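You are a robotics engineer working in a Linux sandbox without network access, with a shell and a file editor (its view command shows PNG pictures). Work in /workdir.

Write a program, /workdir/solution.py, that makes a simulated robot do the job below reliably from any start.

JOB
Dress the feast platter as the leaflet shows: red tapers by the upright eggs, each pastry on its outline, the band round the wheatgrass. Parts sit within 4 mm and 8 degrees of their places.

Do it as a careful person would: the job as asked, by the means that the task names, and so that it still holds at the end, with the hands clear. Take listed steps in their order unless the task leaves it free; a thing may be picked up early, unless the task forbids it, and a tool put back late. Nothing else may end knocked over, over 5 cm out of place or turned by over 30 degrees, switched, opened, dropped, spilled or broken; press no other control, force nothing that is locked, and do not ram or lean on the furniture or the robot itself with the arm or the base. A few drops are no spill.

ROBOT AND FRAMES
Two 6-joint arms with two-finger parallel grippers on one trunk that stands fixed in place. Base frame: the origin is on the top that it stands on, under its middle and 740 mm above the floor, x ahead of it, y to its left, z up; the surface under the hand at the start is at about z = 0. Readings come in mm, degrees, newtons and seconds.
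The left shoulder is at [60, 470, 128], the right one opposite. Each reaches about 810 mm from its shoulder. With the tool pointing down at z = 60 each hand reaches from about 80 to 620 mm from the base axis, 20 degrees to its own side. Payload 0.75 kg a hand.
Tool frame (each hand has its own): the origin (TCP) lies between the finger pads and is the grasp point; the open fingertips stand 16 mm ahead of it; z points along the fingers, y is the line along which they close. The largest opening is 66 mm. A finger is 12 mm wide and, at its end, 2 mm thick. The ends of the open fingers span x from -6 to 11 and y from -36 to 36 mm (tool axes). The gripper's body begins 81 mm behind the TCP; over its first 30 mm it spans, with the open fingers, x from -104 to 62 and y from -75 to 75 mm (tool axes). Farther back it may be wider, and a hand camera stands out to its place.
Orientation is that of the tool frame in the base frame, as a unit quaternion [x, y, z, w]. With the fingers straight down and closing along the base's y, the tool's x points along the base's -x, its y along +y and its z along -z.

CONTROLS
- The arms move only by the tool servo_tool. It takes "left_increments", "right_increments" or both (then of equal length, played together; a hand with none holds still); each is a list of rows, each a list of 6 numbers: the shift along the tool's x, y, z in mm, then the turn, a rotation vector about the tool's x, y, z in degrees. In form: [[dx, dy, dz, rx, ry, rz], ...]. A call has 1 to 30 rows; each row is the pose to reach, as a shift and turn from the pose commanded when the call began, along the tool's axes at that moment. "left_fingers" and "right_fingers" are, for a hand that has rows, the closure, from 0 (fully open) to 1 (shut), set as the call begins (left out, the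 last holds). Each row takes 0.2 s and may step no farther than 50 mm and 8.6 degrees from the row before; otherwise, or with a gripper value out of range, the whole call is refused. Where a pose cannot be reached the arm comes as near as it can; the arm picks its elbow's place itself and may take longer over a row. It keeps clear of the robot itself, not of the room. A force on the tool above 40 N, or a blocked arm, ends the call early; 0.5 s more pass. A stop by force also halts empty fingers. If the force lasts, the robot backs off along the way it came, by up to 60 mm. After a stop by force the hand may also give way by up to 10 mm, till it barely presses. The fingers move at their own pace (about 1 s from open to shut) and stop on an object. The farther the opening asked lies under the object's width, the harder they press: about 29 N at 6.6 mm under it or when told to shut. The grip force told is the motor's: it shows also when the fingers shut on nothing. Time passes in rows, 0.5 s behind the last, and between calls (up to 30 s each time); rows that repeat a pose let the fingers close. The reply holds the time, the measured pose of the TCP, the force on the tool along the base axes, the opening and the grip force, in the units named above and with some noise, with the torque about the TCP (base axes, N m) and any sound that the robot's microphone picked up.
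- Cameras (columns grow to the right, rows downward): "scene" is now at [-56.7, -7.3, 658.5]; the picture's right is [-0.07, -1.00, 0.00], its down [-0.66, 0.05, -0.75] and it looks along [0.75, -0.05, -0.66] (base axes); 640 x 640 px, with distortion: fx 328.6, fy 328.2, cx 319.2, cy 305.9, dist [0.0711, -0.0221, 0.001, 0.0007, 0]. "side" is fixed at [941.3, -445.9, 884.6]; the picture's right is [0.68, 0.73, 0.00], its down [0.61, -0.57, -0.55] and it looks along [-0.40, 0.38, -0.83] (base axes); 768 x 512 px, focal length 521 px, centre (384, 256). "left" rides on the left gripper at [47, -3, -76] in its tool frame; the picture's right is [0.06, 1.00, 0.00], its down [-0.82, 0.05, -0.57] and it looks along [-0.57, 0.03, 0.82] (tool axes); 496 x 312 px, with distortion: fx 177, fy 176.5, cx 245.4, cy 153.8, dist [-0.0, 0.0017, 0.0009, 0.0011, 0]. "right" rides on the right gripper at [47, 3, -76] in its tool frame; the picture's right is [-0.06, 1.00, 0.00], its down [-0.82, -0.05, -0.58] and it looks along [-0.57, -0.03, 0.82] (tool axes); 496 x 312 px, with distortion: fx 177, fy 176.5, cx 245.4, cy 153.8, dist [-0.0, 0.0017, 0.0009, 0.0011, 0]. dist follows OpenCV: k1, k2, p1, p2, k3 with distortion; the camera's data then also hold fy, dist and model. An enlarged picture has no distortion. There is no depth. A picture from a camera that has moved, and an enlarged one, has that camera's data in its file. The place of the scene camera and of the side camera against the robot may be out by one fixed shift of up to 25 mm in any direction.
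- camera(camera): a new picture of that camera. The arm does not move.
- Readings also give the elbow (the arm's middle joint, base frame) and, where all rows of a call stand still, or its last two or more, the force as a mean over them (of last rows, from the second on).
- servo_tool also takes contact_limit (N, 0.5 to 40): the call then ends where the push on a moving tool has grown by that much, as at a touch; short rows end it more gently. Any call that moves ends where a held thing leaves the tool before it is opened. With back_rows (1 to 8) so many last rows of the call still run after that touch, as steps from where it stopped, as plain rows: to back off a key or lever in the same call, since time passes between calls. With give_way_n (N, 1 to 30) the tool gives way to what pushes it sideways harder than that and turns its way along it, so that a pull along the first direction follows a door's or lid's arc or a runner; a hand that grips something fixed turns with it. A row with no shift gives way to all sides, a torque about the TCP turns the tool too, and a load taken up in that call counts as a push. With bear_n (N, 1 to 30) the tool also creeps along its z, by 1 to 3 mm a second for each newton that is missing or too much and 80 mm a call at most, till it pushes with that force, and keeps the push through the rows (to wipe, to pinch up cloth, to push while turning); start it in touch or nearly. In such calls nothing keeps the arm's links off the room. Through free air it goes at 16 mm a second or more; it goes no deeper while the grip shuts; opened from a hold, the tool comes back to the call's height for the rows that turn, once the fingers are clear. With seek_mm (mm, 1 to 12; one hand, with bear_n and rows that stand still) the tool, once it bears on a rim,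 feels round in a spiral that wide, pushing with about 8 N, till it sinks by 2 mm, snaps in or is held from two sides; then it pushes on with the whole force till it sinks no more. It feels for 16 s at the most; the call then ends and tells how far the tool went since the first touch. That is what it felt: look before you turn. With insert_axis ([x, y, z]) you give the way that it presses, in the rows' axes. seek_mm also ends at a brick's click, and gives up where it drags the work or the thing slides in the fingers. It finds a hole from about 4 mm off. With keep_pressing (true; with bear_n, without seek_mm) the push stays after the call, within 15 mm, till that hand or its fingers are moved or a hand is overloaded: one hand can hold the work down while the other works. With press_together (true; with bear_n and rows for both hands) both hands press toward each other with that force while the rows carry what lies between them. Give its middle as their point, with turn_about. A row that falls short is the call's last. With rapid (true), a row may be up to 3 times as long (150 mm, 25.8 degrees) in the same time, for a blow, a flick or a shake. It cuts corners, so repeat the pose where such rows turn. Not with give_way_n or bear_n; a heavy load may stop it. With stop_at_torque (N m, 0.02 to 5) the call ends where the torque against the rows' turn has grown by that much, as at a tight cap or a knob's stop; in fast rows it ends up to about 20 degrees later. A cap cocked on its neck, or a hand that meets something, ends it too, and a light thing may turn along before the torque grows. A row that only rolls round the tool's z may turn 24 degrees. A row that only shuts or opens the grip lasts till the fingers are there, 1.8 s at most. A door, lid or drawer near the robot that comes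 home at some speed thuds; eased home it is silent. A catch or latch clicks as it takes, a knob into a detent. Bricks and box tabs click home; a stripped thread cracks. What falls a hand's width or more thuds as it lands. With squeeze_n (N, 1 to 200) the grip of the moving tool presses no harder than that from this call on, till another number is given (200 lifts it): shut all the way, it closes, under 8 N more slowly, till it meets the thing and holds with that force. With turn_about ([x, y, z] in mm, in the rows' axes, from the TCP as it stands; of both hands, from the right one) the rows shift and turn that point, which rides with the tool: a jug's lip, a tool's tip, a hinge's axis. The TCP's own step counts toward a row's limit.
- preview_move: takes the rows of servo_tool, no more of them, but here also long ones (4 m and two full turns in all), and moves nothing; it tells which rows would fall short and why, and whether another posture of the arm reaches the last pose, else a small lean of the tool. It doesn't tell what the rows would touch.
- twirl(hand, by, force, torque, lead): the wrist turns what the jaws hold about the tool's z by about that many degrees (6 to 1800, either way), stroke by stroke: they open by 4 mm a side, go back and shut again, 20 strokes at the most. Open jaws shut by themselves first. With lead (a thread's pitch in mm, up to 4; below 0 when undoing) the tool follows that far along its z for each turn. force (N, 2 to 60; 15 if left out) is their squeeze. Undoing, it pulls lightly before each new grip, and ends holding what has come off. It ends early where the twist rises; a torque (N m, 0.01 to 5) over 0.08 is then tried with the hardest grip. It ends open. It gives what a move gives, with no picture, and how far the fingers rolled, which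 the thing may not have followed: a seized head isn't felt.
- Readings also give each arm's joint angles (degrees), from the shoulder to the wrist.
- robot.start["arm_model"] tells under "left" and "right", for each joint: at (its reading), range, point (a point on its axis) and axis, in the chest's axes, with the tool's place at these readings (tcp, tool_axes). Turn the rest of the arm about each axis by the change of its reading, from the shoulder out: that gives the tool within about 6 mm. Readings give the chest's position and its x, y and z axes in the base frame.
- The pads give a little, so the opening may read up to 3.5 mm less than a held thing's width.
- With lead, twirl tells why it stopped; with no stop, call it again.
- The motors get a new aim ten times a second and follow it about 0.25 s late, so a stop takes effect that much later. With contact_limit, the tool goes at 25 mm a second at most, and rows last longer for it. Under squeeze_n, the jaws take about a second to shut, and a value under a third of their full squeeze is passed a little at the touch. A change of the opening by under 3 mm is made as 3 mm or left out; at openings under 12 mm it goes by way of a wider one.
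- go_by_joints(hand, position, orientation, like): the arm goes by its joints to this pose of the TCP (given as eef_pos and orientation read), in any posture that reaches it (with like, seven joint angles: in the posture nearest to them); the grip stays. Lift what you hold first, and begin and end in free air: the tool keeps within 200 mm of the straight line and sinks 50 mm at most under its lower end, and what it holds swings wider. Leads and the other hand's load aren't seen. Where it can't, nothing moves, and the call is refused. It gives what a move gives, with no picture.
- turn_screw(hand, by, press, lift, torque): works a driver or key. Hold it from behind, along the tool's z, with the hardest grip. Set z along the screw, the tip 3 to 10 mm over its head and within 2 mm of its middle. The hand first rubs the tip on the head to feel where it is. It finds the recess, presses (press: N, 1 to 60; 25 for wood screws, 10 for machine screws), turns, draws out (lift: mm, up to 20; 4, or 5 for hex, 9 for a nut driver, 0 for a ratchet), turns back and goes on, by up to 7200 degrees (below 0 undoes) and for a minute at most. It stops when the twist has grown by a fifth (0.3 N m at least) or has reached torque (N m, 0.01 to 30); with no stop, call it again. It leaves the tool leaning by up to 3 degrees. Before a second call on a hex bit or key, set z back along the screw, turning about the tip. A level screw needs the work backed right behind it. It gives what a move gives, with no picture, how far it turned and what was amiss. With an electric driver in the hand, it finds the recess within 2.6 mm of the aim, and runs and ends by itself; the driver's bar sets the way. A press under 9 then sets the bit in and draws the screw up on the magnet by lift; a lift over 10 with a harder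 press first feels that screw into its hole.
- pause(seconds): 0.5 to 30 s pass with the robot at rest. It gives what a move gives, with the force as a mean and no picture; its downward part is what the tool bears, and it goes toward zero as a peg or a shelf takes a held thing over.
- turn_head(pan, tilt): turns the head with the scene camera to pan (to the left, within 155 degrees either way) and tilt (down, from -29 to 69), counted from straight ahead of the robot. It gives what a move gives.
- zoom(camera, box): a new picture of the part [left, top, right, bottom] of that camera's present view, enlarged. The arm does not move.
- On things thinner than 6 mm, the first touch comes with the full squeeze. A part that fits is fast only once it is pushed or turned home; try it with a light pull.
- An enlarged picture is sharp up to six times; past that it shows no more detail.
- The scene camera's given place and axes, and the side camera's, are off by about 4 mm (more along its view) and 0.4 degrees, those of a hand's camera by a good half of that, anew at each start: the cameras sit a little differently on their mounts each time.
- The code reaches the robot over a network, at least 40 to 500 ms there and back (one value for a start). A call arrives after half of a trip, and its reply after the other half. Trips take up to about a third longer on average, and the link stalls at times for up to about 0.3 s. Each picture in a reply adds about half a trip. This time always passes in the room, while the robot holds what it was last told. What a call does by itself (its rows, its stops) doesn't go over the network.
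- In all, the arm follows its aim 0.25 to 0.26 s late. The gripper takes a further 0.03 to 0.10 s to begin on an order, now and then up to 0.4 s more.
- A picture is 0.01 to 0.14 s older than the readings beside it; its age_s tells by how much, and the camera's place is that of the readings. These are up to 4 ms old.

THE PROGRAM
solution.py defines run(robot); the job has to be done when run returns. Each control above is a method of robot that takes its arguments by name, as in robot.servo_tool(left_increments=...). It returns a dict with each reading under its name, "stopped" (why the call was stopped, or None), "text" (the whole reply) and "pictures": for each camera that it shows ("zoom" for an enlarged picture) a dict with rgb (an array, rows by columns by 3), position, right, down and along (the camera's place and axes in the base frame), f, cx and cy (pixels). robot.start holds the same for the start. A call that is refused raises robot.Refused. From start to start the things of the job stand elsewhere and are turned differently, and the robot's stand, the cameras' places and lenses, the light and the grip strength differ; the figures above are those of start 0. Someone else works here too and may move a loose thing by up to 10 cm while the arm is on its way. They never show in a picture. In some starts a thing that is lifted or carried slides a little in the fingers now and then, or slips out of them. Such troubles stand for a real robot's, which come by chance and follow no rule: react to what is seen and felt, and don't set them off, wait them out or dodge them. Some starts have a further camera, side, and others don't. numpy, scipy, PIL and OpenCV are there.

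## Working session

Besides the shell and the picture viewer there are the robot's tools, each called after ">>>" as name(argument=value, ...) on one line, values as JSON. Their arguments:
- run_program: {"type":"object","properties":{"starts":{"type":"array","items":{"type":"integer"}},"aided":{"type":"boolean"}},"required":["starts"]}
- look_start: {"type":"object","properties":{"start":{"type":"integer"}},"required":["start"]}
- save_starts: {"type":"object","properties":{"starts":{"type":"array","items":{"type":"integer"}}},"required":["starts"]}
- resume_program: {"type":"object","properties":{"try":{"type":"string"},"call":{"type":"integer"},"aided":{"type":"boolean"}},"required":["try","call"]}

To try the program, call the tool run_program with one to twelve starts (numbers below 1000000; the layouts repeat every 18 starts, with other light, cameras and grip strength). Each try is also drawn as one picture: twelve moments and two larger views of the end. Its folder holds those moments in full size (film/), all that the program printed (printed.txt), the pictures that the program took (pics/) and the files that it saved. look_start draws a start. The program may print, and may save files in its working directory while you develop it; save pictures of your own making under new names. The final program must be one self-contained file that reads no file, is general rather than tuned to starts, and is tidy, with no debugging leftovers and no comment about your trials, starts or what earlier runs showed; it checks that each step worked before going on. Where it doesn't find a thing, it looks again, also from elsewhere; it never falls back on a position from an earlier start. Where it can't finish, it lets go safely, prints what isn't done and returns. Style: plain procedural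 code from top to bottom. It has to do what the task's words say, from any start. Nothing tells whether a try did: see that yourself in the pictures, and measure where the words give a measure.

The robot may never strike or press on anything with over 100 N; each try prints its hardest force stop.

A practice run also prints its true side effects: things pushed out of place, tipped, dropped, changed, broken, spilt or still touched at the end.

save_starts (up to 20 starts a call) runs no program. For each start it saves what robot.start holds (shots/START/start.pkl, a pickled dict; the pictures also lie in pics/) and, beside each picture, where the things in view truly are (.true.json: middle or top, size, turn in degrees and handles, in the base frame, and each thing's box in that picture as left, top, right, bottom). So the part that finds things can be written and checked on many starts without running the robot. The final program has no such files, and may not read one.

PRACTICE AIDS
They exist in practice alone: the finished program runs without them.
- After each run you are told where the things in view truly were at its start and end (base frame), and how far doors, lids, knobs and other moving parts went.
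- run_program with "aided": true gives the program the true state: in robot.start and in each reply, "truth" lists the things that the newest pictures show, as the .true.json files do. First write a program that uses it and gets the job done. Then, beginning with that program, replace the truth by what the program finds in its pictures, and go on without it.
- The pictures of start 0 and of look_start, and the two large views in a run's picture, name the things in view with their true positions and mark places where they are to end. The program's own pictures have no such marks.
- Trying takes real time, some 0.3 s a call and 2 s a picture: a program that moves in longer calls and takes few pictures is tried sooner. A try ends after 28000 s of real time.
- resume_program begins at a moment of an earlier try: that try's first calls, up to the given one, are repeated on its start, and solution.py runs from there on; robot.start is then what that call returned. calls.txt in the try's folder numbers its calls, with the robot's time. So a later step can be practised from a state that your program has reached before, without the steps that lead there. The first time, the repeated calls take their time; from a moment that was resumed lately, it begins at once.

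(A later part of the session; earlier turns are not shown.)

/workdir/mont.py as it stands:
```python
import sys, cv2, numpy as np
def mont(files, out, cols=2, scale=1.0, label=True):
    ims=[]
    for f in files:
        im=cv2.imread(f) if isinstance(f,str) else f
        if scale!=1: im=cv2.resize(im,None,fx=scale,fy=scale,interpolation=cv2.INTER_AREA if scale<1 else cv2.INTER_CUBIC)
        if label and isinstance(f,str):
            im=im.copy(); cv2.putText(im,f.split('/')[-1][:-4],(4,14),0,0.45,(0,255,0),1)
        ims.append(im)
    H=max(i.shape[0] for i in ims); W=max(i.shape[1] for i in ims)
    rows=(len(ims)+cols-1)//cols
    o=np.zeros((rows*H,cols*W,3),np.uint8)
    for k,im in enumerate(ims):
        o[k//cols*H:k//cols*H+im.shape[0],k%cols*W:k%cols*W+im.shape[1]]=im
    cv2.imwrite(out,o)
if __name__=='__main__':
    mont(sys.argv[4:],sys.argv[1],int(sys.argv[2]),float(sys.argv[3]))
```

```bash
cd /workdir; cat src/p3b_fit.py src/p4_move.py src/p5_calib.py
```

```text
# ---------------------------------------------------------------- fitting outlines

def outline(view, pose, piece, count):
    """Points round a part's outline in the picture, with their pixels and outward normals."""
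    points = apply(pose, piece["points"])
    pixels = project(view, points)
    if piece["normals"] is not None:
        ahead = np.cross(pose[:3, 2], piece["normals"] @ pose[:3, :3].T)
        return points, pixels, unit((project(view, points + 0.2 * ahead) - pixels)[:, ::-1] * [-1, 1])
    order = cv2.convexHull(pixels.astype(np.float32), returnPoints=False)[:, 0]
    order = np.r_[order, order[0]]
    sides = np.diff(pixels[order], axis=0)
    run = np.r_[0, np.cumsum(norm(sides, axis=1) + 1e-6)]
    along = (np.arange(count) + 0.5) / count * run[-1]
    k = np.searchsorted(run, along) - 1
    share = ((along - run[k]) / (run[k + 1] - run[k]))[:, None]
    rim = points[order[k]] * (1 - share) + points[order[k + 1]] * share
    return rim, project(view, rim), unit(sides[k, ::-1] * [1, -1])


def middle_of(kind, pose):
    return apply(pose, KINDS[kind]["middle"])


def blockers(view, kind, pose, others):
    """Faces of the bodies that may hide a thing from the camera."""
    eye, found = view["pose"][:3, 3], list(view["arms"])
    ray = middle_of(kind, pose) - eye
    for other in others:
        towards = middle_of(other["kind"], other["pose"]) - eye
        nearest = ray * np.clip(towards @ ray / (ray @ ray), 0, 1)
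        if norm(towards - nearest) < KINDS[kind]["radius"] + KINDS[other["kind"]]["radius"]:
            found += [planes @ inv(other["pose"]) for planes in KINDS[other["kind"]]["hulls"]]
    return found


def hidden(view, points, bodies):
    """Which points lie outside the picture or behind one of the convex bodies."""
    pixels = project(view, points)
    covered = np.any((pixels < 3) | (pixels > np.array(view["image"].shape[1::-1]) - 3), 1)
    for planes in bodies:
        eye, end = planes[:, :3] @ view["pose"][:3, 3] + planes[:, 3], points @ planes[:, :3].T + planes[:, 3]
        crossing = eye / np.where(np.abs(eye - end) < 1e-9, 1e-9, eye - end)
        enter = np.where(eye > 0, np.where(end > 0, 1.0, crossing), 0).max(1)
        covered |= enter < np.where((eye <= 0) & (end > 0), crossing, 1).min(1)
    return covered


def find_edges(view, pose, piece, reach, bodies):
    """Look across a part's outline, within reach mm, for the place where its tint falls off."""
    rim, pixels, normals = outline(view, pose, piece, piece["count"])
    scale, reach = view["f"] / norm(rim.mean(0) - view["pose"][:3, 3]), min(reach, 2 * piece["depth"] ** 1.6)
    width = max(0.9 / scale, 0.4 + 0.12 * reach)
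    offsets = np.arange(-reach - 1.7 * width, reach + 1.8 * width, width / 3) * scale
    lines = pixels[:, None] + normals[:, None] * offsets[:, None]
    colours = sum(sample(view["image"], lines + k * normals[:, None, ::-1] * [1, -1]) for k in (-1.2, 0, 1.2)) / 3
    values = piece["tint"](np.nan_to_num(colours)) + 0 * colours[..., 0]
    steps = np.nan_to_num(sliding_window_view(values, 9, 1) @ [0.2, 0.3, 0.3, 0.2, 0, -0.2, -0.3, -0.3, -0.2])
    nearness = 1 / (1 + 0.5 * (offsets[4:-4] / (reach * scale)) ** 2)
    found, strength, _ = peak_offset(steps * nearness, offsets[4:-4])
    clear = ~hidden(view, rim, bodies)
    return dict(points=apply(inv(pose), rim), pixels=pixels + normals * found[:, None], normals=normals, clear=clear,
                strength=clear * ramp(strength, 0.1, 0.45), scale=np.full(len(rim), scale))


def all_edges(view, pose, parts, reach, bodies):
    edges = [find_edges(view, pose, piece, reach, bodies) for piece in parts]
    return dict({key: np.concatenate([edge[key] for edge in edges]) for key in edges[0]},
                view={key: view[key] for key in ("camera", "pose", "f", "centre")})


def edge_errors(edges, pose):
    """How far, in mm, the outline at this pose lies from the edges found."""
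    return np.sum((project(edges["view"], apply(pose, edges["points"])) - edges["pixels"]) * edges["normals"],
                  1) / edges["scale"]


def agreement(edges, pose):
    """The share of the visible outline that the picture bears out."""
    return np.sum(edges["strength"] * ramp(np.abs(edge_errors(edges, pose)), 1.2, 0.15)) / max(edges["clear"].sum(), 1)


def height_over_ground(kind, pose):
    points = apply(pose, KINDS[kind]["body"])
    return np.min(points[:, 2] - ground(points))


def belief(kind, guess, doubt, axes=np.eye(3), resting=False):
    """What is expected of a pose before looking: a function that gives its surprise."""
    def surprise(pose):
        tilt = (pose[:3, :3] @ guess[:3, :3].T)[[2, 0, 1, 1, 2, 0], [1, 2, 0, 2, 0, 1]]
        change = np.r_[(middle_of(kind, pose) - middle_of(kind, guess)) @ axes, 28.65 * (tilt[:3] - tilt[3:]) @ axes]
        return np.r_[change / doubt, [height_over_ground(kind, pose) / 0.4] if resting else []]
    return surprise


def adjust(kind, pose, sightings, surprise, reach, slack=0.01):
    """The pose that best meets the edges of one or more pictures; each picture may be off by its slack."""
    drift, centre = np.zeros((len(sightings), 3)), frame(KINDS[kind]["middle"])
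    weight = np.concatenate([edges["strength"] / (0.3 + 1.2 / edges["scale"]) ** 2 for edges in sightings])
    for _ in range(2 * len(sightings)):
        def misfit(change):
            trial, drifts = pose @ centre @ from_row(change[:6]) @ inv(centre), drift + change[6:].reshape(-1, 3)
            return np.concatenate([edge_errors(edges, frame(off) @ trial) for edges, off in zip(sightings, drifts)]
                                  + [surprise(trial), (drifts.T / slack).ravel()])
        error, slope = jacobian(misfit, 6 + drift.size)
        trust = np.r_[weight / (1 + (2.5 * error[:len(weight)] / reach) ** 2) ** 2, np.ones(len(error) - len(weight))]
        change = -np.linalg.solve(slope.T @ (slope * trust[:, None]), slope.T @ (trust * error))
        pose, drift = pose @ centre @ from_row(change[:6]) @ inv(centre), drift + change[6:].reshape(-1, 3)
    return pose


def straightened(view, points, grain, border):
    """The picture round the points at grain mm a pixel; the scene camera's as if it looked straight down."""
    pose = frame(view["pose"][:3, 3]) @ turn("x", 180) if view["camera"] == "scene" else view["pose"]
    small = dict(pose=pose, f=np.median(apply(inv(pose), points)[:, 2]) / grain, centre=np.zeros(2))
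    pixels = np.clip(project(small, points), -2 * small["f"], 2 * small["f"])
    small["centre"] = border - pixels.min(0)
    grid = np.stack(np.meshgrid(*[np.arange(int(size) + 2 * border) + 0.5 for size in np.ptp(pixels, axis=0)]), -1)
    blur = 0.4 * grain * view["f"] / norm(points.mean(0) - pose[:3, 3])
    return dict(small, image=sample(cv2.GaussianBlur(view["image"], (0, 0), blur),
                                    project(view, pose[:3, 3] + 100 * rays(small, grid))))


def candidates(view, parts, poses, span, grain, taken=()):
    """Shift each rough pose about by span mm to where the picture resembles the thing; best first."""
    spots, half = np.array([apply(pose, parts[0]["points"].mean(0)) for pose in poses]), int(span / grain)
    small = straightened(view, np.vstack([apply(pose, piece["points"]) for pose in poses for piece in parts]),
                         grain, half + 12)
    image = small["image"]
    free = np.ones(image.shape[:2], np.float32)
    for other in taken:
        for piece in KINDS[other["kind"]]["parts"]:
            if piece["normals"] is None and piece["tint"] is not not_red:
                cv2.fillConvexPoly(free, np.int32(outline(small, other["pose"], piece, 32)[1]), np.nan)
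    windows = [sliding_window_view(np.pad(piece["tint"](np.nan_to_num(image)) * free + 0 * image[..., 0], half,
                                          constant_values=np.nan), (2 * half + 1,) * 2) for piece in parts]
    found = []
    for pose, spot in zip(poses, spots):
        score, count = 0, 0
        for piece, window in zip(parts, windows):
            _, pixels, normals = outline(small, pose, piece, piece["count"] // 2)
            inner, outer = (np.clip(np.int32(pixels + way * piece["depth"] / grain * normals), 0,
                                    np.array(image.shape[1::-1]) - 1).T for way in (-1, 1))
            steps = np.clip(window[inner[1], inner[0]] - window[outer[1], outer[0]], -0.5, 0.5)
            score, count = score + np.nansum(steps, 0), count + len(pixels)
        for row, column in np.argwhere((score == cv2.dilate(score, np.ones((9, 9)))) & (score > 0.06 * count)):
            there = at_height(small, project(small, spot) + [column - half, row - half], spot[2])
            found.append((score[row, column] / count, frame(there - spot) @ pose))
    return [pose for _, pose in sorted(found, key=lambda item: -item[0])]


def sight(view, kind, guesses, span, expect, others, parts=None):
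    """Fit a thing to one picture from the best of some guesses; expect gives the belief that goes with a guess."""
    parts = parts or KINDS[kind]["parts"]
    bodies = blockers(view, kind, guesses[0], others)
    rough = candidates(view, parts, guesses, span, min(piece["depth"] for piece in parts) / 1.6)
    best = dict(kind=kind, pose=guesses[0], agreement=0.0, view=view)
    for pose in rough[:3] or guesses[:1]:
        surprise = expect(pose)
        for reach in (4, 2.5, 1.5, 1.2):
            edges = all_edges(view, pose, parts, reach, bodies)
            pose = adjust(kind, pose, [edges], surprise, reach)
        if agreement(edges, pose) >= best["agreement"]:
            best.update(pose=pose, agreement=agreement(edges, pose), edges=edges, visible=edges["clear"].mean())
        if best["agreement"] > 0.8:
            break
    return best


# ---------------------------------------------------------------- keeping clear

def faces(corners):
    return np.unique(ConvexHull(corners).equations.round(3), axis=0)


PAD = np.array([3.0, 0, 8])
FINGER = np.vstack([box(xs, ys, [z]) for z, xs, ys in (
    (16, (-2, 9), (0, 2.5)), (-20, (-15, 17), (3.3, 18.5)), (-50, (-27, 29), (6, 27.5)), (-81, (-24, 24), (6, 29)))])
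BODY = [box((-38, 32), (-75, 75), (-104, -80)), box((-114, -38), (-23, 23), (-141, -91)),
        box((32, 62), (-14, 14), (-94, -71)), box((-42, 26), (-30, 30), (-225, -104))]
FINGER_FACES, BODY_FACES = faces(FINGER), [faces(part) for part in BODY]
FOREARM_FACES = faces(box((-42, 42), (-42, 42), (-35, 335)))
FINGER_EDGES = np.vstack([FINGER[:4] + (FINGER[4:8] - FINGER[:4]) * t for t in np.linspace(0, 1, 7)] + [FINGER[8:]])


def depth(points, planes):
    """Distance from a convex body, below nought inside it."""
    return np.max(points @ planes[:, :3].T + planes[:, 3], -1)


def arm_bodies(camera):
    """Faces of the parts of the arms that may be in this camera's way."""
    bodies = []
    for hand in HANDS if camera == "scene" else (camera,):
        pose = tool(hand)
        bodies += [FINGER_FACES @ inv(pose @ np.diag([1, side, 1, 1]) @ shift(y=ARM[hand]["gap"] / 2)) for side in (1, -1)]
        if camera == "scene":
            elbow = ARM[hand]["base"] @ links(hand, ARM[hand]["q"] + ARM[hand]["offsets"])[2]
            bodies += [planes @ inv(pose) for planes in BODY_FACES] + [FOREARM_FACES @ inv(elbow)]
    return bodies


def near(balls, points, reach):
    low, high = points.min(0) - reach, points.max(0) + reach
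    return balls[np.all((balls[:, :3] + balls[:, 3:] > low) & (balls[:, :3] - balls[:, 3:] < high), 1)]


def hand_room(pose, opening, balls):
    """Least distance from the gripper to the balls, and its least height above the ground."""
    local = (balls[:, :3] - pose[:3, 3]) @ pose[:3, :3]
    close = (np.abs(local[:, 1]) < 100 + balls[:, 3]) & (np.abs(local[:, 0] + 25) < 115 + balls[:, 3])
    local, radius = local[close], balls[close, 3]
    low = local[:, 2] > -105 - radius
    folded = np.c_[local[low, 0], np.abs(local[low, 1]) - opening / 2, local[low, 2]]
    room = np.min(depth(folded, FINGER_FACES) - radius[low], initial=25)
    high = local[:, 2] < -45 + radius
    for planes in BODY_FACES:
        room = np.min(depth(local[high], planes) - radius[high] - 2, initial=room)
    edge = FINGER_EDGES + [0, opening / 2, 0]
    points = apply(pose, np.vstack([edge, edge * [1, -1, 1], *BODY]))
    return room, np.min(points[:, 2] - ground(points, 3))


def arm_room(hand, q, balls):
    """Least distance from the upper arm, elbow and forearm to the balls."""
    parts = [ARM[hand]["base"] @ part for part in links(hand, q + ARM[hand]["offsets"])]
    spine = np.vstack([apply(parts[1], [[0, 0, z] for z in (180, 240, 300)]),
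                       apply(parts[2], [[0, 0, z] for z in range(0, 301, 30)])])
    balls = near(balls, spine, 70)
    return np.min(norm(spine[:, None] - balls[:, :3], axis=-1) - balls[:, 3] - 45, initial=25)


def load_room(pose, load, balls):
    """Least distance from a carried thing, given as balls in the tool frame, to the balls and the ground."""
    centres = apply(pose, load[:, :3])
    balls = near(balls, centres, 25 + load[:, 3].max())
    gaps = norm(centres[:, None] - balls[:, :3], axis=-1) - balls[:, 3] - load[:, 3:]
    return min(np.min(gaps, initial=25), np.min(centres[:, 2] - load[:, 3] - ground(centres, 8)))


def room_at(hand, q, opening, balls, load=None):
    pose = tool_at(hand, q)
    room = min(*hand_room(pose, opening, balls), arm_room(hand, q, balls))
    return room if load is None else min(room, load_room(pose, load, balls))


def within_reach(hand, pose):
    """The pose, drawn towards the shoulder as far as needed to keep the elbow bent."""
    for _ in range(60):
        q = joints_for(hand, pose)
        if min(q[2], q[2] + ARM[hand]["offsets"][2]) > JOINT_LOW[2] - 2:
            break
        wrist = pose[:3, 3] - HAND_LENGTH * pose[:3, 2] - SHOULDER[hand]
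        pose = frame(-2 * unit(wrist * [1, 1, 0])) @ pose
    return pose


def lifted(hand, pose, height):
    return within_reach(hand, shift(z=max(0.0, height - pose[2, 3])) @ pose)


def swing(hand, start, end, height, pace):
    """Postures of an eased move by the joints, the tool kept at or above the height."""
    a, b = joints_for(hand, start), joints_for(hand, end)
    steps = tool_at(hand, a + (b - a) * np.linspace(0, 1, 9)[:, None])
    steps = np.array([to_row(inv(p) @ q) for p, q in zip(steps, steps[1:])])
    count = 1 + int(11 * max(norm(steps[:, :3], axis=1).max() / pace, norm(steps[:, 3:], axis=1).max() / 7.5))
    shares = np.arange(1, count + 1) / count
    path = []
    for share in shares - 0.06 * np.sin(2 * np.pi * shares):
        plain = a + (b - a) * share
        raised = joints_for(hand, lifted(hand, tool_at(hand, plain), height))
        path.append(raised if np.abs(raised - plain).max() < 40 and joint_margin(hand, raised) > -6 else plain)
    return path


def route(hand, goal, opening, balls, load):
    """Up, across and down to the goal, no higher than needed; nothing where no way is clear."""
    start, pace = tool(hand), 40 if load is None else 30
    ends = min(room_at(hand, q, opening, balls, load) for q in (ARM[hand]["q"], joints_for(hand, goal)))
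    for needed in (12, 6):
        for height in np.arange(min(start[2, 3], goal[2, 3]), 330, 15):
            above, over = lifted(hand, start, height), lifted(hand, goal, height)
            across = swing(hand, above, over, height, pace)
            finer = [(a + b) / 2 for a, b in zip([joints_for(hand, above)] + across, across)] + across
            if any(room_at(hand, q, opening, balls, load) < needed for q in finer + [joints_for(hand, above)]):
                continue
            rise = line(hand, start, above, 20) if height > start[2, 3] + 1 else []
            sink = line(hand, over, goal, 15) if height > goal[2, 3] + 1 else []
            if all(room_at(hand, q, opening, balls, load) > min(ends - 2, 4) for q in rise + sink):
                return rise + rise[-1:] + across + across[-1:] * bool(sink) + sink
    return None


def travel(robot, hand, goal, opening=None, must=True):
    """Take the hand, with what it holds, to the goal by a clear way."""
    arm = ARM[hand]
    options = {} if opening is None else {hand + "_fingers": closure(opening)}
    for _ in range(3):
        held = arm["held"]
        load = None if held is None else placed_balls(held["kind"], held["in_hand"])
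        path = route(hand, goal, max(arm["gap"], opening or 0), obstacles(), load)
        if path is None:
            break
        stopped = drive(robot, {hand: path}, **options)
        if not stopped:
            return True
        if held is not None and not holding(hand):
            raise Trouble(f"the {held['kind']} slipped out")
        anchor(robot, hand)
    if must:
        raise Trouble(f"the {hand} hand found no clear way")
    return False


# ---------------------------------------------------------------- calibrating the arms

PARK = {hand: pointing_down([260, -520 * SIDE[hand], 260]) for hand in HANDS}
VIEWPOINTS = np.array([[-14, 28, 48, -29, 95, -64], [-7, -4, 110, 9, 34, -118], [-8, 22, 84, -39, 30, -70],
                       [-18, 39, 51, 38, 101, -30], [-35, 2, 114, 60, 53, -11], [-6, 22, 72, 10, 98, 16],
                       [-2, 22, 85, 46, 33, 74], [-13, 49, 36, 48, 80, 134], [-43, 11, 89, 41, 72, 156]], float)
ARM_DOUBT = np.r_[[3] * 6, 15, 15, 3, 0.6, 0.6, 0.6, 1.5, 1.5, 5, 0.25, 0.25, 0.25]


def take_stock(robot):
    for store in (ARM, LENS, WORLD):
        store.clear()
    for camera in ("scene",) + HANDS:
        LENS[camera] = dict(robot.start["pictures"][camera], gain=np.ones(3, np.float32))
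    WORLD.update(scene=given_pose(LENS["scene"]), things=[], boards=[], leaflet=None)
    for hand in HANDS:
        ARM[hand] = dict(sent=reading_pose(robot.start, hand), held=None, lag=np.c_[np.zeros(6), -SAG, FRICTION],
                         lag_spread=np.tile(np.diag([0.1, 0.2, 0.1]) ** 2, (6, 1, 1)),
                         given_mount=inv(reading_pose(robot.start, hand)) @ given_pose(LENS[hand]))
        set_errors(hand, np.zeros(18))
    note(robot.start)


def set_errors(hand, errors):
    ARM[hand].update(offsets=errors[:6], mount=ARM[hand]["given_mount"] @ from_row(errors[12:]),
                     base=frame(SHOULDER[hand]) @ from_row(errors[6:12]) @ frame(-SHOULDER[hand]))


def fit_arm(hand, sightings):
    """Fit joint offsets, base and camera mount to the platter poses seen; returns each sighting's misfit."""
    errors, trust = np.zeros(18), np.ones(len(sightings))

    def misfit(change):
        set_errors(hand, errors + change)
        return np.concatenate([root @ to_row(inv(seen) @ inv(tool_at(hand, q) @ ARM[hand]["mount"]) @ WORLD["platter"])
                               for q, seen, root in sightings])

    for turn_of_fit in range(7):
        error, slope = jacobian(misfit, 18)
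        sizes = norm(error.reshape(-1, 6), axis=1)
        if turn_of_fit > 2:
            trust = 1 / (1 + (sizes / 4) ** 2)
        weight = np.repeat(trust, 6)
        errors = errors - np.linalg.solve(slope.T @ (slope * weight[:, None]) + np.diag(ARM_DOUBT ** -2.0),
                                          slope.T @ (weight * error) + errors / ARM_DOUBT ** 2)
    set_errors(hand, errors)
    return sizes


def sight_platter(robot, hand, first):
    """The platter's pose in the hand camera, or nothing where too little of it shows."""
    platter = WORLD["platter"]
    view = look(robot, hand, around(platter[:3, 3], 220 if first else 175))
    yaw = heading(platter[:3, 0])
    guesses = [platter, search_platter(view, platter[:3, 3], 75, yaw + np.arange(-12, 13, 2))]
    fits = [fit_marks(view, guess, [20, 20, 20, 5, 5, 5], (16, 12, 8, 6, 4, 3, 2)) for guess in guesses]
    seen, information, count = max(fits, key=lambda fit: fit[2])
    if count < 120:
        return []
    if first:
        balance(hand, view, seen)
    spread = 9 * inv(information) + np.diag([0.15] * 3 + [0.04] * 3) ** 2
    return [(view["q"], inv(view["pose"]) @ seen, np.linalg.cholesky(inv(spread)).T)]


def calibrate(robot, hand):
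    """Look at the platter from many postures to learn where this hand truly is."""
    for _ in range(3):
        sightings, before = [], WORLD["platter"]
        facing = SIDE[hand] * heading(before[:3, 3] - SHOULDER[hand])
        for viewpoint in VIEWPOINTS:
            q = viewpoint + [min(facing, 52), 0, 0, 0, 0, 0] - ARM[hand]["offsets"]
            if travel(robot, hand, tool_at(hand, q), must=False):
                sightings += sight_platter(robot, hand, not sightings)
            if sightings:
                sizes = fit_arm(hand, sightings)
        travel(robot, hand, PARK[hand])
        find_platter(robot)
        if sightings and np.sum(sizes < 4) >= 5 and norm(to_row(inv(before) @ WORLD["platter"])) < 1.5:
            return
    raise Trouble(f"the {hand} arm could not be calibrated")
```

```bash
cd /workdir; cat src/p3c_world.py; cat dev/lib.py; cat /tmp/b.py; cat build.sh; ls dev
```

```text
# ---------------------------------------------------------------- keeping track of the table

STRIPS = (-570, -430, -290, -150, -10, 110, 230, 360, 480)
SEATS = {("egg", "cup"): 3.3, ("egg", "ring"): 1.0, ("band", "pot"): 34.0}
LIKENESS = {"pot": 0.27, "red taper": 0.5, "yellow taper": 0.47, "band": 0.36, "egg": 0.5, "pakhlava": 0.45,
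            "shekerbura": 0.42, "platter": 0.4}


def ground(points, margin=0.0):
    """Height of the table, board or platter under the points."""
    height = np.where(norm(points[..., :2] - WORLD["platter"][:2, 3], axis=-1) < 163 + margin, FLOOR, 0.0)
    for board in WORLD["boards"]:
        inside = np.all(np.abs((points - board[:3, 3]) @ board[:3, :2]) < BOARD_HALF + margin, -1)
        height = np.where(inside, BOARD_TOP, height)
    return height


def on_platter(pose, platter=None):
    return norm(pose[:2, 3] - (WORLD["platter"] if platter is None else platter)[:2, 3]) < 160


def scenery(*but):
    """All that stands on the table, but for the given things and those in a hand."""
    platter = WORLD["platter"]
    fittings = ([dict(kind="platter", pose=platter)]
                + [dict(kind="ring", pose=platter @ turn("z", a) @ shift(122)) for a in (60, 180, 300)]
                + [dict(kind="socket", pose=platter @ turn("z", a) @ shift(65)) for a in range(0, 360, 60)])
    but += tuple(ARM[hand]["held"] for hand in HANDS)
    return [thing for thing in WORLD["fixed"] + fittings + WORLD["things"] if not any(thing is one for one in but)]


def placed_balls(kind, pose):
    return np.c_[apply(pose, KINDS[kind]["balls"][:, :3]), KINDS[kind]["balls"][:, 3]]


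def obstacles(*but):
    return np.vstack([placed_balls(thing["kind"], thing["pose"]) for thing in scenery(*but)])


def seat(kind, pose):
    """The height of the thing's middle where it sits in a cup or ring, or on the pot."""
    for other in scenery() if kind in ("egg", "band") else ():
        if (kind, other["kind"]) in SEATS and norm((other["pose"][:3, 3] - middle_of(kind, pose))[:2]) < 13:
            return other["pose"][2, 3] + SEATS[kind, other["kind"]] + KINDS[kind]["middle"][2]
    return None


def resting(kind, pose):
    height = seat(kind, pose)
    return shift(z=-height_over_ground(kind, pose) if height is None else height - middle_of(kind, pose)[2]) @ pose


def set_down(view, kind, pose):
    """The resting pose that looks the same from this camera."""
    pixel = project(view, middle_of(kind, pose))
    for _ in range(2):
        level = middle_of(kind, resting(kind, pose))[2]
        pose = frame(at_height(view, pixel, level) - middle_of(kind, pose)) @ pose
    return resting(kind, pose)


def flat_sight(view, kind, guesses, span, others=(), parts=None):
    return sight(view, kind, guesses, span, lambda pose: belief(kind, pose, [9, 9, 0.01, 0.01, 0.01, 4]), others, parts)


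def find_furniture(robot):
    """Find the leaflet's stand and both boards, and with them the holders, cups and tea things."""
    found = []
    for kind, x, y, yaws in (("leaflet", 290, 0, range(-30, 31, 2)), ("board", 490, 290, range(-10, 11)),
                             ("board", 490, -350, range(-10, 11))):
        for span in (110, 220):
            view = look(robot, "scene", around((x - 100 * (kind == "leaflet"), y), 150 + span))
            seen = flat_sight(view, kind, [shift(x, y) @ turn("z", yaw) for yaw in yaws], span, found[:1])
            if seen["agreement"] > 0.25:
                break
        else:
            raise Trouble(f"the {kind} was not found")
        found.append(seen)
    leaflet, left, right = (seen["pose"] for seen in found)
    WORLD["boards"] = [left, right]
    WORLD["fixed"] = ([dict(kind="leaflet", pose=leaflet), dict(kind="tea things", pose=left)]
                      + [dict(kind="cup", pose=right @ shift(100, y, BOARD_TOP)) for y in (-78, 0, 78)]
                      + [dict(kind="holder", pose=right @ shift(x, y - 1, BOARD_TOP))
                         for x in (-114, -61) for y in (-75, 0, 75)])


def downhill(pose):
    """The way that the ground falls away under a pastry, or nothing where it is flat."""
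    ring = circle(38, 0, 36)
    heights = ground(ring + pose[:3, 3])
    return heading(-heights @ ring) if np.ptp(heights) > 5 else None


def leanings(kind, pose):
    """The pose, and for a pastry by a board's edge the ways that it may lean there."""
    way = downhill(pose) if kind in PASTRIES else None
    return [pose] if way is None else spun(kind, pose, (0, 9, 18, 27), turn("z", way)[:3, :3], "y")


def resting_belief(kind, pose):
    """What is expected of a thing that rests somewhere about this pose."""
    plain = "taper" not in kind and pose[2, 2] > 0.999 and not on_platter(pose)
    tilt = 1.0 if plain and (kind not in PASTRIES or downhill(pose) is None) else 4.0
    if seat(kind, pose) is None:
        return belief(kind, pose, [8, 8, 8, tilt, tilt, 15], resting=True)
    return belief(kind, pose, [8, 8, 0.6, 4, 4, 15])


def resting_sight(view, kind, guesses, span, others):
    return sight(view, kind, [set_down(view, kind, guess) for guess in guesses], span,
                 lambda pose: resting_belief(kind, set_down(view, kind, pose)), others)


def convincing(seen, share=1.0):
    return seen["agreement"] > share * LIKENESS[seen["kind"]] and seen["visible"] > 0.25


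def spun(kind, pose, angles, axes=np.eye(3), axis="z"):
    """The pose turned about its middle by each of the angles."""
    pivot = frame(middle_of(kind, pose), axes)
    return [pivot @ turn(axis, angle) @ inv(pivot) @ pose for angle in angles]


def attitudes(kind, fallen):
    """The ways a thing may rest."""
    if kind in PASTRIES:
        return [turn("z", yaw) for yaw in range(0, 180 if kind == "pakhlava" else 360, 15)]
    lying = [turn("z", yaw) @ turn("y", {"egg": 101, "pot": 97}.get(kind, 90))
             for yaw in range(0, 360, 10 if "taper" in kind else 20)]
    return [np.eye(4)] + lying * (fallen or kind == "egg")


def missing(kind):
    return KINDS[kind]["count"] - sum(thing["kind"] == kind for thing in WORLD["things"])


def overlaps(kind, pose, allowed):
    """Whether a thing at this pose would lie inside one that is known."""
    mine = placed_balls(kind, pose)
    for other in WORLD["things"]:
        if norm(other["pose"][:3, 3] - pose[:3, 3]) < 130 and {kind, other["kind"]} != {"pot", "band"}:
            theirs = placed_balls(other["kind"], other["pose"])
            if np.min(norm(mine[:, None, :3] - theirs[:, :3], axis=-1) - mine[:, 3:] - theirs[:, 3]) < -allowed:
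                return True
    return False


def framed(view, kind, pose):
    return not hidden(view, apply(pose, KINDS[kind]["body"]), []).any()


def search(view, kind, centres, fallen):
    """Add the things of this kind that show near the centres and are not known yet."""
    tint = KINDS[kind]["parts"][0]["tint"]
    level = [shift(z=7 - apply(pose, KINDS[kind]["body"])[:, 2].min()) @ pose for pose in attitudes(kind, fallen)]
    poses = [frame([*centre, 0] - middle_of(kind, pose) * [1, 1, 0]) @ pose for centre in centres for pose in level]
    rough = candidates(view, [piece for piece in KINDS[kind]["parts"] if piece["normals"] is None], poses, 65, 1.5,
                       [thing for thing in WORLD["things"] if KINDS[thing["kind"]]["parts"][0]["tint"] is tint])
    rough = [pose for pose in rough[:400] if framed(view, kind, pose)]
    failures = 0
    while rough and missing(kind) and failures < 4:
        alike = [norm(middle_of(kind, pose) - middle_of(kind, rough[0])) < 14 for pose in rough]
        here, rough = list(itertools.compress(rough, alike)), [pose for pose, same in zip(rough, alike) if not same]
        if kind in PASTRIES:
            tries = [(spun(kind, here[0], range(0, 180 if kind == "pakhlava" else 360, 6)), 13)]
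        else:
            tries = [(spun(kind, pose, (0, -7, 7)), 5) for upright in (True, False)
                     for pose in [pose for pose in here if (pose[2, 2] > 0.7) == upright][:2]]
        if overlaps(kind, here[0], 8):
            continue
        seen = max((resting_sight(view, kind, [lean for guess in guesses for lean in leanings(kind, guess)], span,
                                  scenery()) for guesses, span in tries),
                   key=lambda seen: seen["agreement"] + 0.12 * seen["pose"][2, 2])
        if convincing(seen) and not overlaps(kind, seen["pose"], 5.5):
            WORLD["things"].append(seen)
        else:
            failures += 1


def forget(thing):
    WORLD["things"] = [other for other in WORLD["things"] if other is not thing]


def recheck(view):
    """Confirm, follow or forget each known thing that the picture should show."""
    for thing in [thing for thing in scenery() if thing["kind"] in LOOSE and framed(view, thing["kind"], thing["pose"])]:
        kind, pose, others = thing["kind"], thing["pose"], scenery(thing)
        edges = all_edges(view, pose, KINDS[kind]["parts"], 1.2, blockers(view, kind, pose, others))
        if edges["clear"].mean() < 0.3:
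            continue
        if agreement(edges, pose) > 1.3 * LIKENESS[kind]:
            thing["view"] = view
            continue
        seen = resting_sight(view, kind, spun(kind, pose, (0, -6, 6)), 8, others)
        if convincing(seen, 0.9):
            thing.update(seen)
        elif edges["clear"].mean() > 0.45:
            forget(thing)


def move_platter(pose):
    for thing in scenery():
        if thing["kind"] in LOOSE and on_platter(thing["pose"]):
            thing["pose"] = pose @ inv(WORLD["platter"]) @ thing["pose"]
    WORLD["platter"] = pose


def find_platter(robot, wide=True):
    """Follow the platter, with what lies on it; returns the picture, or nothing where it is not found nearby."""
    for span, yaws in ((10, (0, -3, 3)), (140, range(-56, 57, 4)))[:1 + wide]:
        for _ in range(2):
            before = WORLD["platter"]
            view = look(robot, "scene", around(before[:3, 3], 165 + span, 0, 60))
            others = [thing for thing in scenery() if thing["kind"] != "platter"]
            seen = flat_sight(view, "platter", spun("platter", before, yaws), span, others)
            if seen["agreement"] < LIKENESS["platter"] * (0.6 if span > 10 else 1):
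                break
            move_platter(shift(*seen["pose"][:2, 3], FLOOR) @ turn("z", heading(seen["pose"][:3, 0])))
            if span == 10:
                return view
            span, yaws = 10, (0, -3, 3)
    if wide:
        raise Trouble("the platter was not found")
    return None


def survey(robot, hand):
    """Check the platter and this hand's side of the table; look all over for whatever is missing."""
    views = {}

    def strip(y):
        if y not in views:
            views[y] = look(robot, "scene", box([335, 735], [y - 105, y + 105], [0, 70]))
            recheck(views[y])
        return views[y]

    recheck(find_platter(robot))
    for y in (-430, -290) if hand == "right" else (230, 360):
        strip(y)
    for fallen, kind in itertools.product((False, True), LOOSE):
        home = 300 if KINDS[kind]["hand"] == "left" else -350
        for y in sorted(STRIPS, key=lambda y: abs(y - home)):
            if missing(kind) and abs(y - home) < 500 and not (fallen and kind in ("egg", *PASTRIES)):
                search(strip(y), kind, [(x, y + side) for x in (385, 495, 605, 705) for side in (-40, 40)], fallen)


def inspect(robot, hand, thing):
    """Refine a resting thing's pose with the hand's camera; returns whether it is still there."""
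    kind, pose, others = thing["kind"], thing["pose"], scenery(thing)
    view = look(robot, hand, around(middle_of(kind, pose), KINDS[kind]["radius"] + 8, 0, 2 * middle_of(kind, pose)[2]))
    families = [spun(kind, pose, (0, -6, 6))]
    if kind == "egg":
        ways = [set_down(thing["view"], kind, frame(middle_of(kind, pose) - middle_of(kind, way)) @ way)
                for way in attitudes(kind, True)]
        families += [ways[:1], ways[1:]]
    best = (-np.inf, None, None)
    for guesses in families:
        close = resting_sight(view, kind, guesses, 9, others)
        far = resting_sight(thing["view"], kind, [close["pose"]], 9, others)
        apart = norm(middle_of(kind, close["pose"]) - middle_of(kind, far["pose"]))
        score = close["agreement"] + far["agreement"] - apart / 12
        if convincing(close, 0.85) and apart < 7 and score > best[0]:
            best = (score, close, far)
    if best[1] is not None:
        thing["pose"] = merged(kind, best[1:], resting_belief(kind, resting(kind, best[1]["pose"])))
    return best[1] is not None


def merged(kind, sightings, surprise):
    """One pose from the sightings of a hand's camera and of the scene camera."""
    good = [seen for seen in sightings if convincing(seen, 0.85)]
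    slack = np.array([1.0 if seen["view"]["camera"] == "scene" else 0.3 for seen in good])
    pose = good[0]["pose"]
    for reach in (12, 4):
        pose = adjust(kind, pose, [seen["edges"] for seen in good], surprise, reach, slack)
    return pose


def find_held(robot, hand):
    """Measure how the thing sits in the fingers; returns whether it is there."""
    thing, grip = ARM[hand]["held"], tool(hand)
    kind, others = thing["kind"], scenery()
    pose = grip @ thing["in_hand"]
    doubt = [4, 1, 4, 3, 8, 3]
    sightings, guess = [], pose
    for camera in (hand, "scene"):
        view = look(robot, camera, middle_of(kind, pose) + (KINDS[kind]["radius"] + 6) * box(*[(-0.8, 0.8)] * 3))
        for span, angles in ((6, (0, -6, 6)), (18, range(-42, 43, 6)))[:1 if sightings else 2]:
            pivot = grip @ frame(PAD)
            guesses = [pivot @ turn("y", angle) @ inv(pivot) @ guess for angle in sorted(angles, key=abs)]
            seen = sight(view, kind, guesses, span, lambda rough: belief(kind, rough, doubt, grip[:3, :3]), others)
            if convincing(seen, 0.85):
                sightings.append(seen)
                guess = seen["pose"]
                break
    if sightings:
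        thing["pose"] = merged(kind, sightings, belief(kind, pose, doubt, grip[:3, :3]))
        thing["in_hand"] = inv(grip) @ thing["pose"]
    return bool(sightings)
import sys,pickle,time,glob,json,os; sys.path[:0]=['/workdir/dev','/workdir']
import numpy as np
SRC=''.join(open(f).read() for f in sorted(glob.glob('/workdir/src/p*.py')))
exec(compile(SRC,'SRC','exec'))
open('/tmp/SRC.py','w').write(SRC)
from base import unpack
from mont import mont
np.set_printoptions(precision=2,suppress=True,linewidth=190)
class R: pass
DATA={0:'006_start0',1:'006_start1',**{s:'009_start%d'%s for s in (3,5,6,7,8,9,11,13,15,17)}}
def view_of(v):
    v=dict(v); v['image']=cv2.imdecode(v['png'],1).astype(np.float32)*v['gain']
    if 'arms' not in v: v['arms']=[FINGER_FACES@inv(v['tool']@np.diag([1,k,1,1])@shift(y=33)) for k in (1,-1)] if 'tool' in v else []
    return v
def load(s):
    d=pickle.load(open('/workdir/runs/%s/data.pkl'%DATA[s],'rb'))
    for k,st in (('ARM',ARM),('WORLD',WORLD),('LENS',LENS)): st.clear(); st.update(d[k])
    d['scene']=[view_of(v) for v in d['scene']]; d['hand']=[(n,c,view_of(v)) for n,c,v in d['hand']]
    return d
def bgr(v,k=1): 
    im=np.uint8(np.clip(np.nan_to_num(v['image'] if isinstance(v,dict) else v),0,255))[...,::-1].copy()
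    return im if k==1 else cv2.resize(im,None,fx=k,fy=k,interpolation=cv2.INTER_CUBIC)
def dots(im,px,k=1,col=(0,255,0),r=1):
    for p in np.asarray(px).reshape(-1,2):
        if np.all(np.abs(p)<5000): cv2.circle(im,tuple(np.int32((p*k-.5)*16)),int(r*16),col,-1,cv2.LINE_AA,4)
    return im
def show(v,things,centre,half=45,size=300,edges=None):
    c=np.array(centre,float); sc=v['f']/norm(c-v['pose'][:3,3]); k=size/(2*half*sc); p0=project(v,c)-half*sc
    im=cv2.warpAffine(bgr(v),np.array([[k,0,(.5-p0[0])*k-.5],[0,k,(.5-p0[1])*k-.5]]),(size,size),flags=cv2.INTER_CUBIC)
    for t in things:
        for p in KINDS[t['kind']]['parts'] or [part(KINDS[t['kind']]['body'],None,40)]: dots(im,outline(v,t['pose'],p,p['count'])[1]-p0,k,(255,255,0),.9)
    if edges: dots(im,edges['pixels'][edges['strength']>.3]-p0,k,(0,255,0),.7)
    return im
def inview(v,c,m=20):
    p=project(v,np.array(c,float)); return np.all(p>m) and np.all(p<np.array(v['image'].shape[1::-1])-m) and apply(inv(v['pose']),c)[2]>30
def log(*a): pass
def furnish(d):
    global look
    keep=look; seq=iter([d['scene'][4],d['scene'][2],d['scene'][3]]*3); look=lambda *a,**k: next(seq)
    WORLD.update(fixed=[],things=[]); find_furniture(None); look=keep
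    for h in HANDS: ARM[h]['held']=None
NAME={'wheatgrass pot':'pot','red band':'band','feast egg':'egg','saffron pakhlava':'pakhlava','red taper':'red taper','yellow taper':'yellow taper'}
exec(open('/workdir/dev/lib.py').read())
E={};OUT={};ims=[]
for s in DATA:
    d=load(s); furnish(d); P=WORLD['platter'].copy()
    look=lambda *a,**k:d['scene'][1]
    find_platter(None); print(s,to_row(inv(P)@WORLD['platter'])[[0,1,5]],end=' ')
    for kind in LOOSE:
        if kind=='shekerbura':
            for v in d['scene'][9:11]:
                c=at_height(v,np.array([320,320.]),15)
                if missing(kind): search(v,kind,[c[:2]+[x,y] for x in (-55,55) for y in (-55,55)],False)
        else:
            left=KINDS[kind]['hand']=='left'; search(d['scene'][2 if left else 3],kind,[(x,y*(1 if left else -1.15)) for x in (380,490,600,700) for y in (190,300,410)],False)
    print({k:missing(k) for k in LOOSE if missing(k)},end=' ')
    for n,c,v in d['hand']:
        look=lambda *a,**k:v
        if n=='far': T=[t for t in WORLD['things'] if t['kind'] in PASTRIES and inview(v,t['pose'][:3,3],70)]
        else: T=[min([t for t in WORLD['things'] if t['kind']==NAME[n]],key=lambda t:norm(middle_of(t['kind'],t['pose'])-c))]
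        for t in T:
            P0=t['pose']; ok=inspect(None,v['camera'],t); k=t['kind']
            if not ok: print('[fail',k,']',end=''); ims.append(show(v,[t],middle_of(k,P0),55,200)); continue
            if n=='far': E.setdefault(k+' change',[]).append(to_row(inv(P0)@t['pose'])); continue
            tr=min(d['truth'],key=lambda x:norm(np.array(x['centre'])+d['off']-c)); e=middle_of(k,t['pose'])-c; et=angle_between(t['pose'][:3,2],[0,0,1])-tr['tilt']
            E.setdefault(k,[]).append(np.r_[e,et])
            if norm(e[:2])>3 or abs(et)>5: print('[',k,e.round(1),'%.0f'%et,tr['tilt'],']',end='')
    print(); OUT[s]=dict(WORLD,things=[dict(kind=t['kind'],pose=t['pose']) for t in WORLD['things']])
for k in E: print(k,np.median(E[k],0),np.std(E[k],0))
pickle.dump(OUT,open('/workdir/dev/worlds.pkl','wb')); mont(ims,'/tmp/m.png',8,1)
#!/bin/sh
# build.sh [hook ...]: solution.py = src/p*.py + hooks
cd /workdir; cat src/p*.py > solution.py; for h in "$@"; do cat dev/$h.py >> solution.py; done; python3 -m py_compile solution.py && wc -l solution.py
base.py
collect1.py
errfit.py
expA.py
expB.py
expC.py
hook_collect.py
hook_settle.py
lib.py
plot.py
shape.py
t_search.py
viz.py
worlds.pkl
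```

View /workdir/start0/pics/000_side.png

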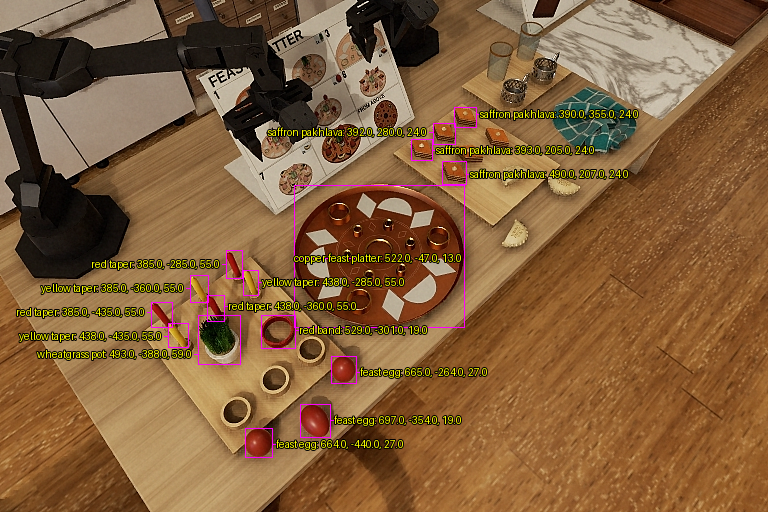

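View /workdir/start0/pics/000_scene.png

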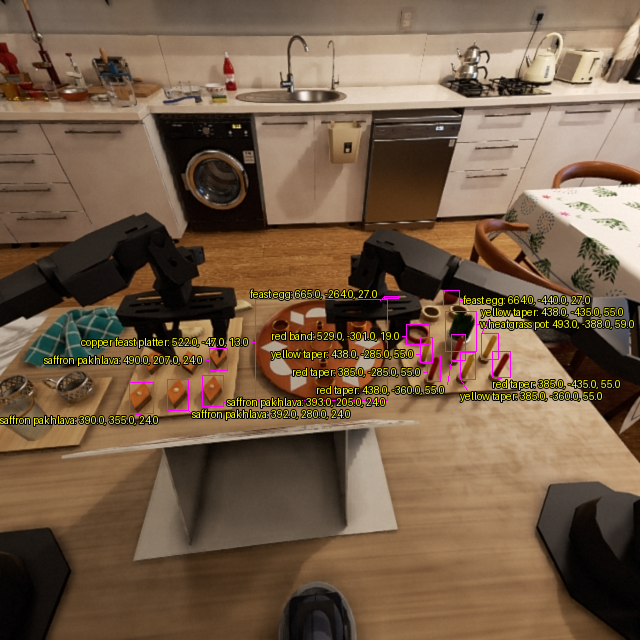

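```bash
cd /workdir; cat dev/hook_collect.py; cat mont.py; cat runs/009_start3/printed.txt | head -60; ls runs
```

```text
import pickle
def _pack(v):
    v=dict(v); g=LENS[v['camera']]['gain']; v['gain']=g; v['png']=cv2.imencode('.png',np.uint8(np.round(v.pop('image')/g)))[1]; return v
def run(robot):
    np.set_printoptions(precision=2,suppress=True,linewidth=190)
    take_stock(robot); WORLD['platter']=shift(510,0,4)
    out=dict(truth=robot.start['truth'],scene=[],hand=[],start={k:v for k,v in robot.start.items() if k not in('pictures','truth')})
    for h in HANDS: travel(robot,h,PARK[h]); anchor(robot,h)
    level_world(robot); P=WORLD['platter']
    out['scene'].append(_pack(look(robot,'scene')))
    for c,r,lo,hi in [(P[:3,3],180,0,0),((530,330),250,0,30),((530,-330),250,0,100),((200,0),280,0,260)]+[((x,y),110,0,30) for x in (420,630) for y in (220,380,-260,-420)]:
        out['scene'].append(_pack(look(robot,'scene',around(c,r,lo,hi))))
    global fit_arm
    plain=fit_arm
    def fit_arm(hand,s):
        z=plain(hand,s); out['sight',hand]=s
        out['z',hand]=z
        return z
    for h in HANDS:
        calibrate(robot,h)
    off=np.r_[P[:2,3]-out['truth'][0]['centre'][:2],0]; out['off']=off
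    todo=[('right',np.array(t['centre'])+off,t['name']) for i,t in enumerate(out['truth']) if i in (1,2,3,8,9,10,11)]
    todo+=[('left',np.array(t['centre'])+off,t['name']) for t in out['truth'][12:14]]+[('left',np.array(out['truth'][3]['centre'])*[1,1,0]+off+[x,y+435,20],'far') for x in (215,305) for y in (210,290,370)]
    rng=np.random.default_rng(int(abs(P[0,3])*100))
    for h,c,name in todo:
        az=heading(c-SHOULDER[h])
        for k in range(200):
            T=pointing_down(np.r_[c[:2],0]+turn('z',az)[:3,:3]@[rng.uniform(-90,0),rng.uniform(-30,30),rng.uniform(140,160) if h=='right' else rng.uniform(70,110)],az+rng.uniform(-160,160),rng.uniform(0,45),az+rng.uniform(-50,50))
            l=apply(inv(T@ARM[h]['mount']),c); q=joints_for(h,T)
            if joint_margin(h,q)>0 and abs(l[0]/l[2])<.3 and -.55<l[1]/l[2]<0 and hand_room(T,66,np.zeros((0,4)))[1]>(122 if h=='right' else 50): break
        else: continue
        if h=='left' and tool('right')[1,3]>-500: travel(robot,'right',PARK['right'])
        if h=='left' and tool(h)[2,3]>200: travel(robot,h,within_reach(h,pointing_down([450,280,200])))
        travel(robot,h,T); out.setdefault('err',[]).append((h,tool(h)[:3,3]-T[:3,3]))
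        out['hand'].append((name,c,_pack(look(robot,h,around(c,70 if name=='far' else 45,max(0,c[2]-50),c[2]+(50 if c[2]>45 else 25))))))
    out['ARM']=ARM; out['WORLD']=WORLD; out['LENS']={k:{a:b for a,b in v.items() if a!='rgb'} for k,v in LENS.items()}
    pickle.dump(out,open('data.pkl','wb'))
import sys, cv2, numpy as np
def mont(files, out, cols=2, scale=1.0, label=True):
    ims=[]
    for f in files:
        im=cv2.imread(f) if isinstance(f,str) else f
        if scale!=1: im=cv2.resize(im,None,fx=scale,fy=scale,interpolation=cv2.INTER_AREA if scale<1 else cv2.INTER_CUBIC)
        if label and isinstance(f,str):
            im=im.copy(); cv2.putText(im,f.split('/')[-1][:-4],(4,14),0,0.45,(0,255,0),1)
        ims.append(im)
    H=max(i.shape[0] for i in ims); W=max(i.shape[1] for i in ims)
    rows=(len(ims)+cols-1)//cols
    o=np.zeros((rows*H,cols*W,3),np.uint8)
    for k,im in enumerate(ims):
        o[k//cols*H:k//cols*H+im.shape[0],k%cols*W:k%cols*W+im.shape[1]]=im
    cv2.imwrite(out,o)
if __name__=='__main__':
    mont(sys.argv[4:],sys.argv[1],int(sys.argv[2]),float(sys.argv[3]))
002_start2
003_start2
003_start3
003_start7
004_start2
004_start7
005_start2
006_start0
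006_start1
007_start2
008_start4
009_start11
009_start13
009_start15
009_start17
009_start3
009_start5
009_start6
009_start7
009_start8
009_start9
```

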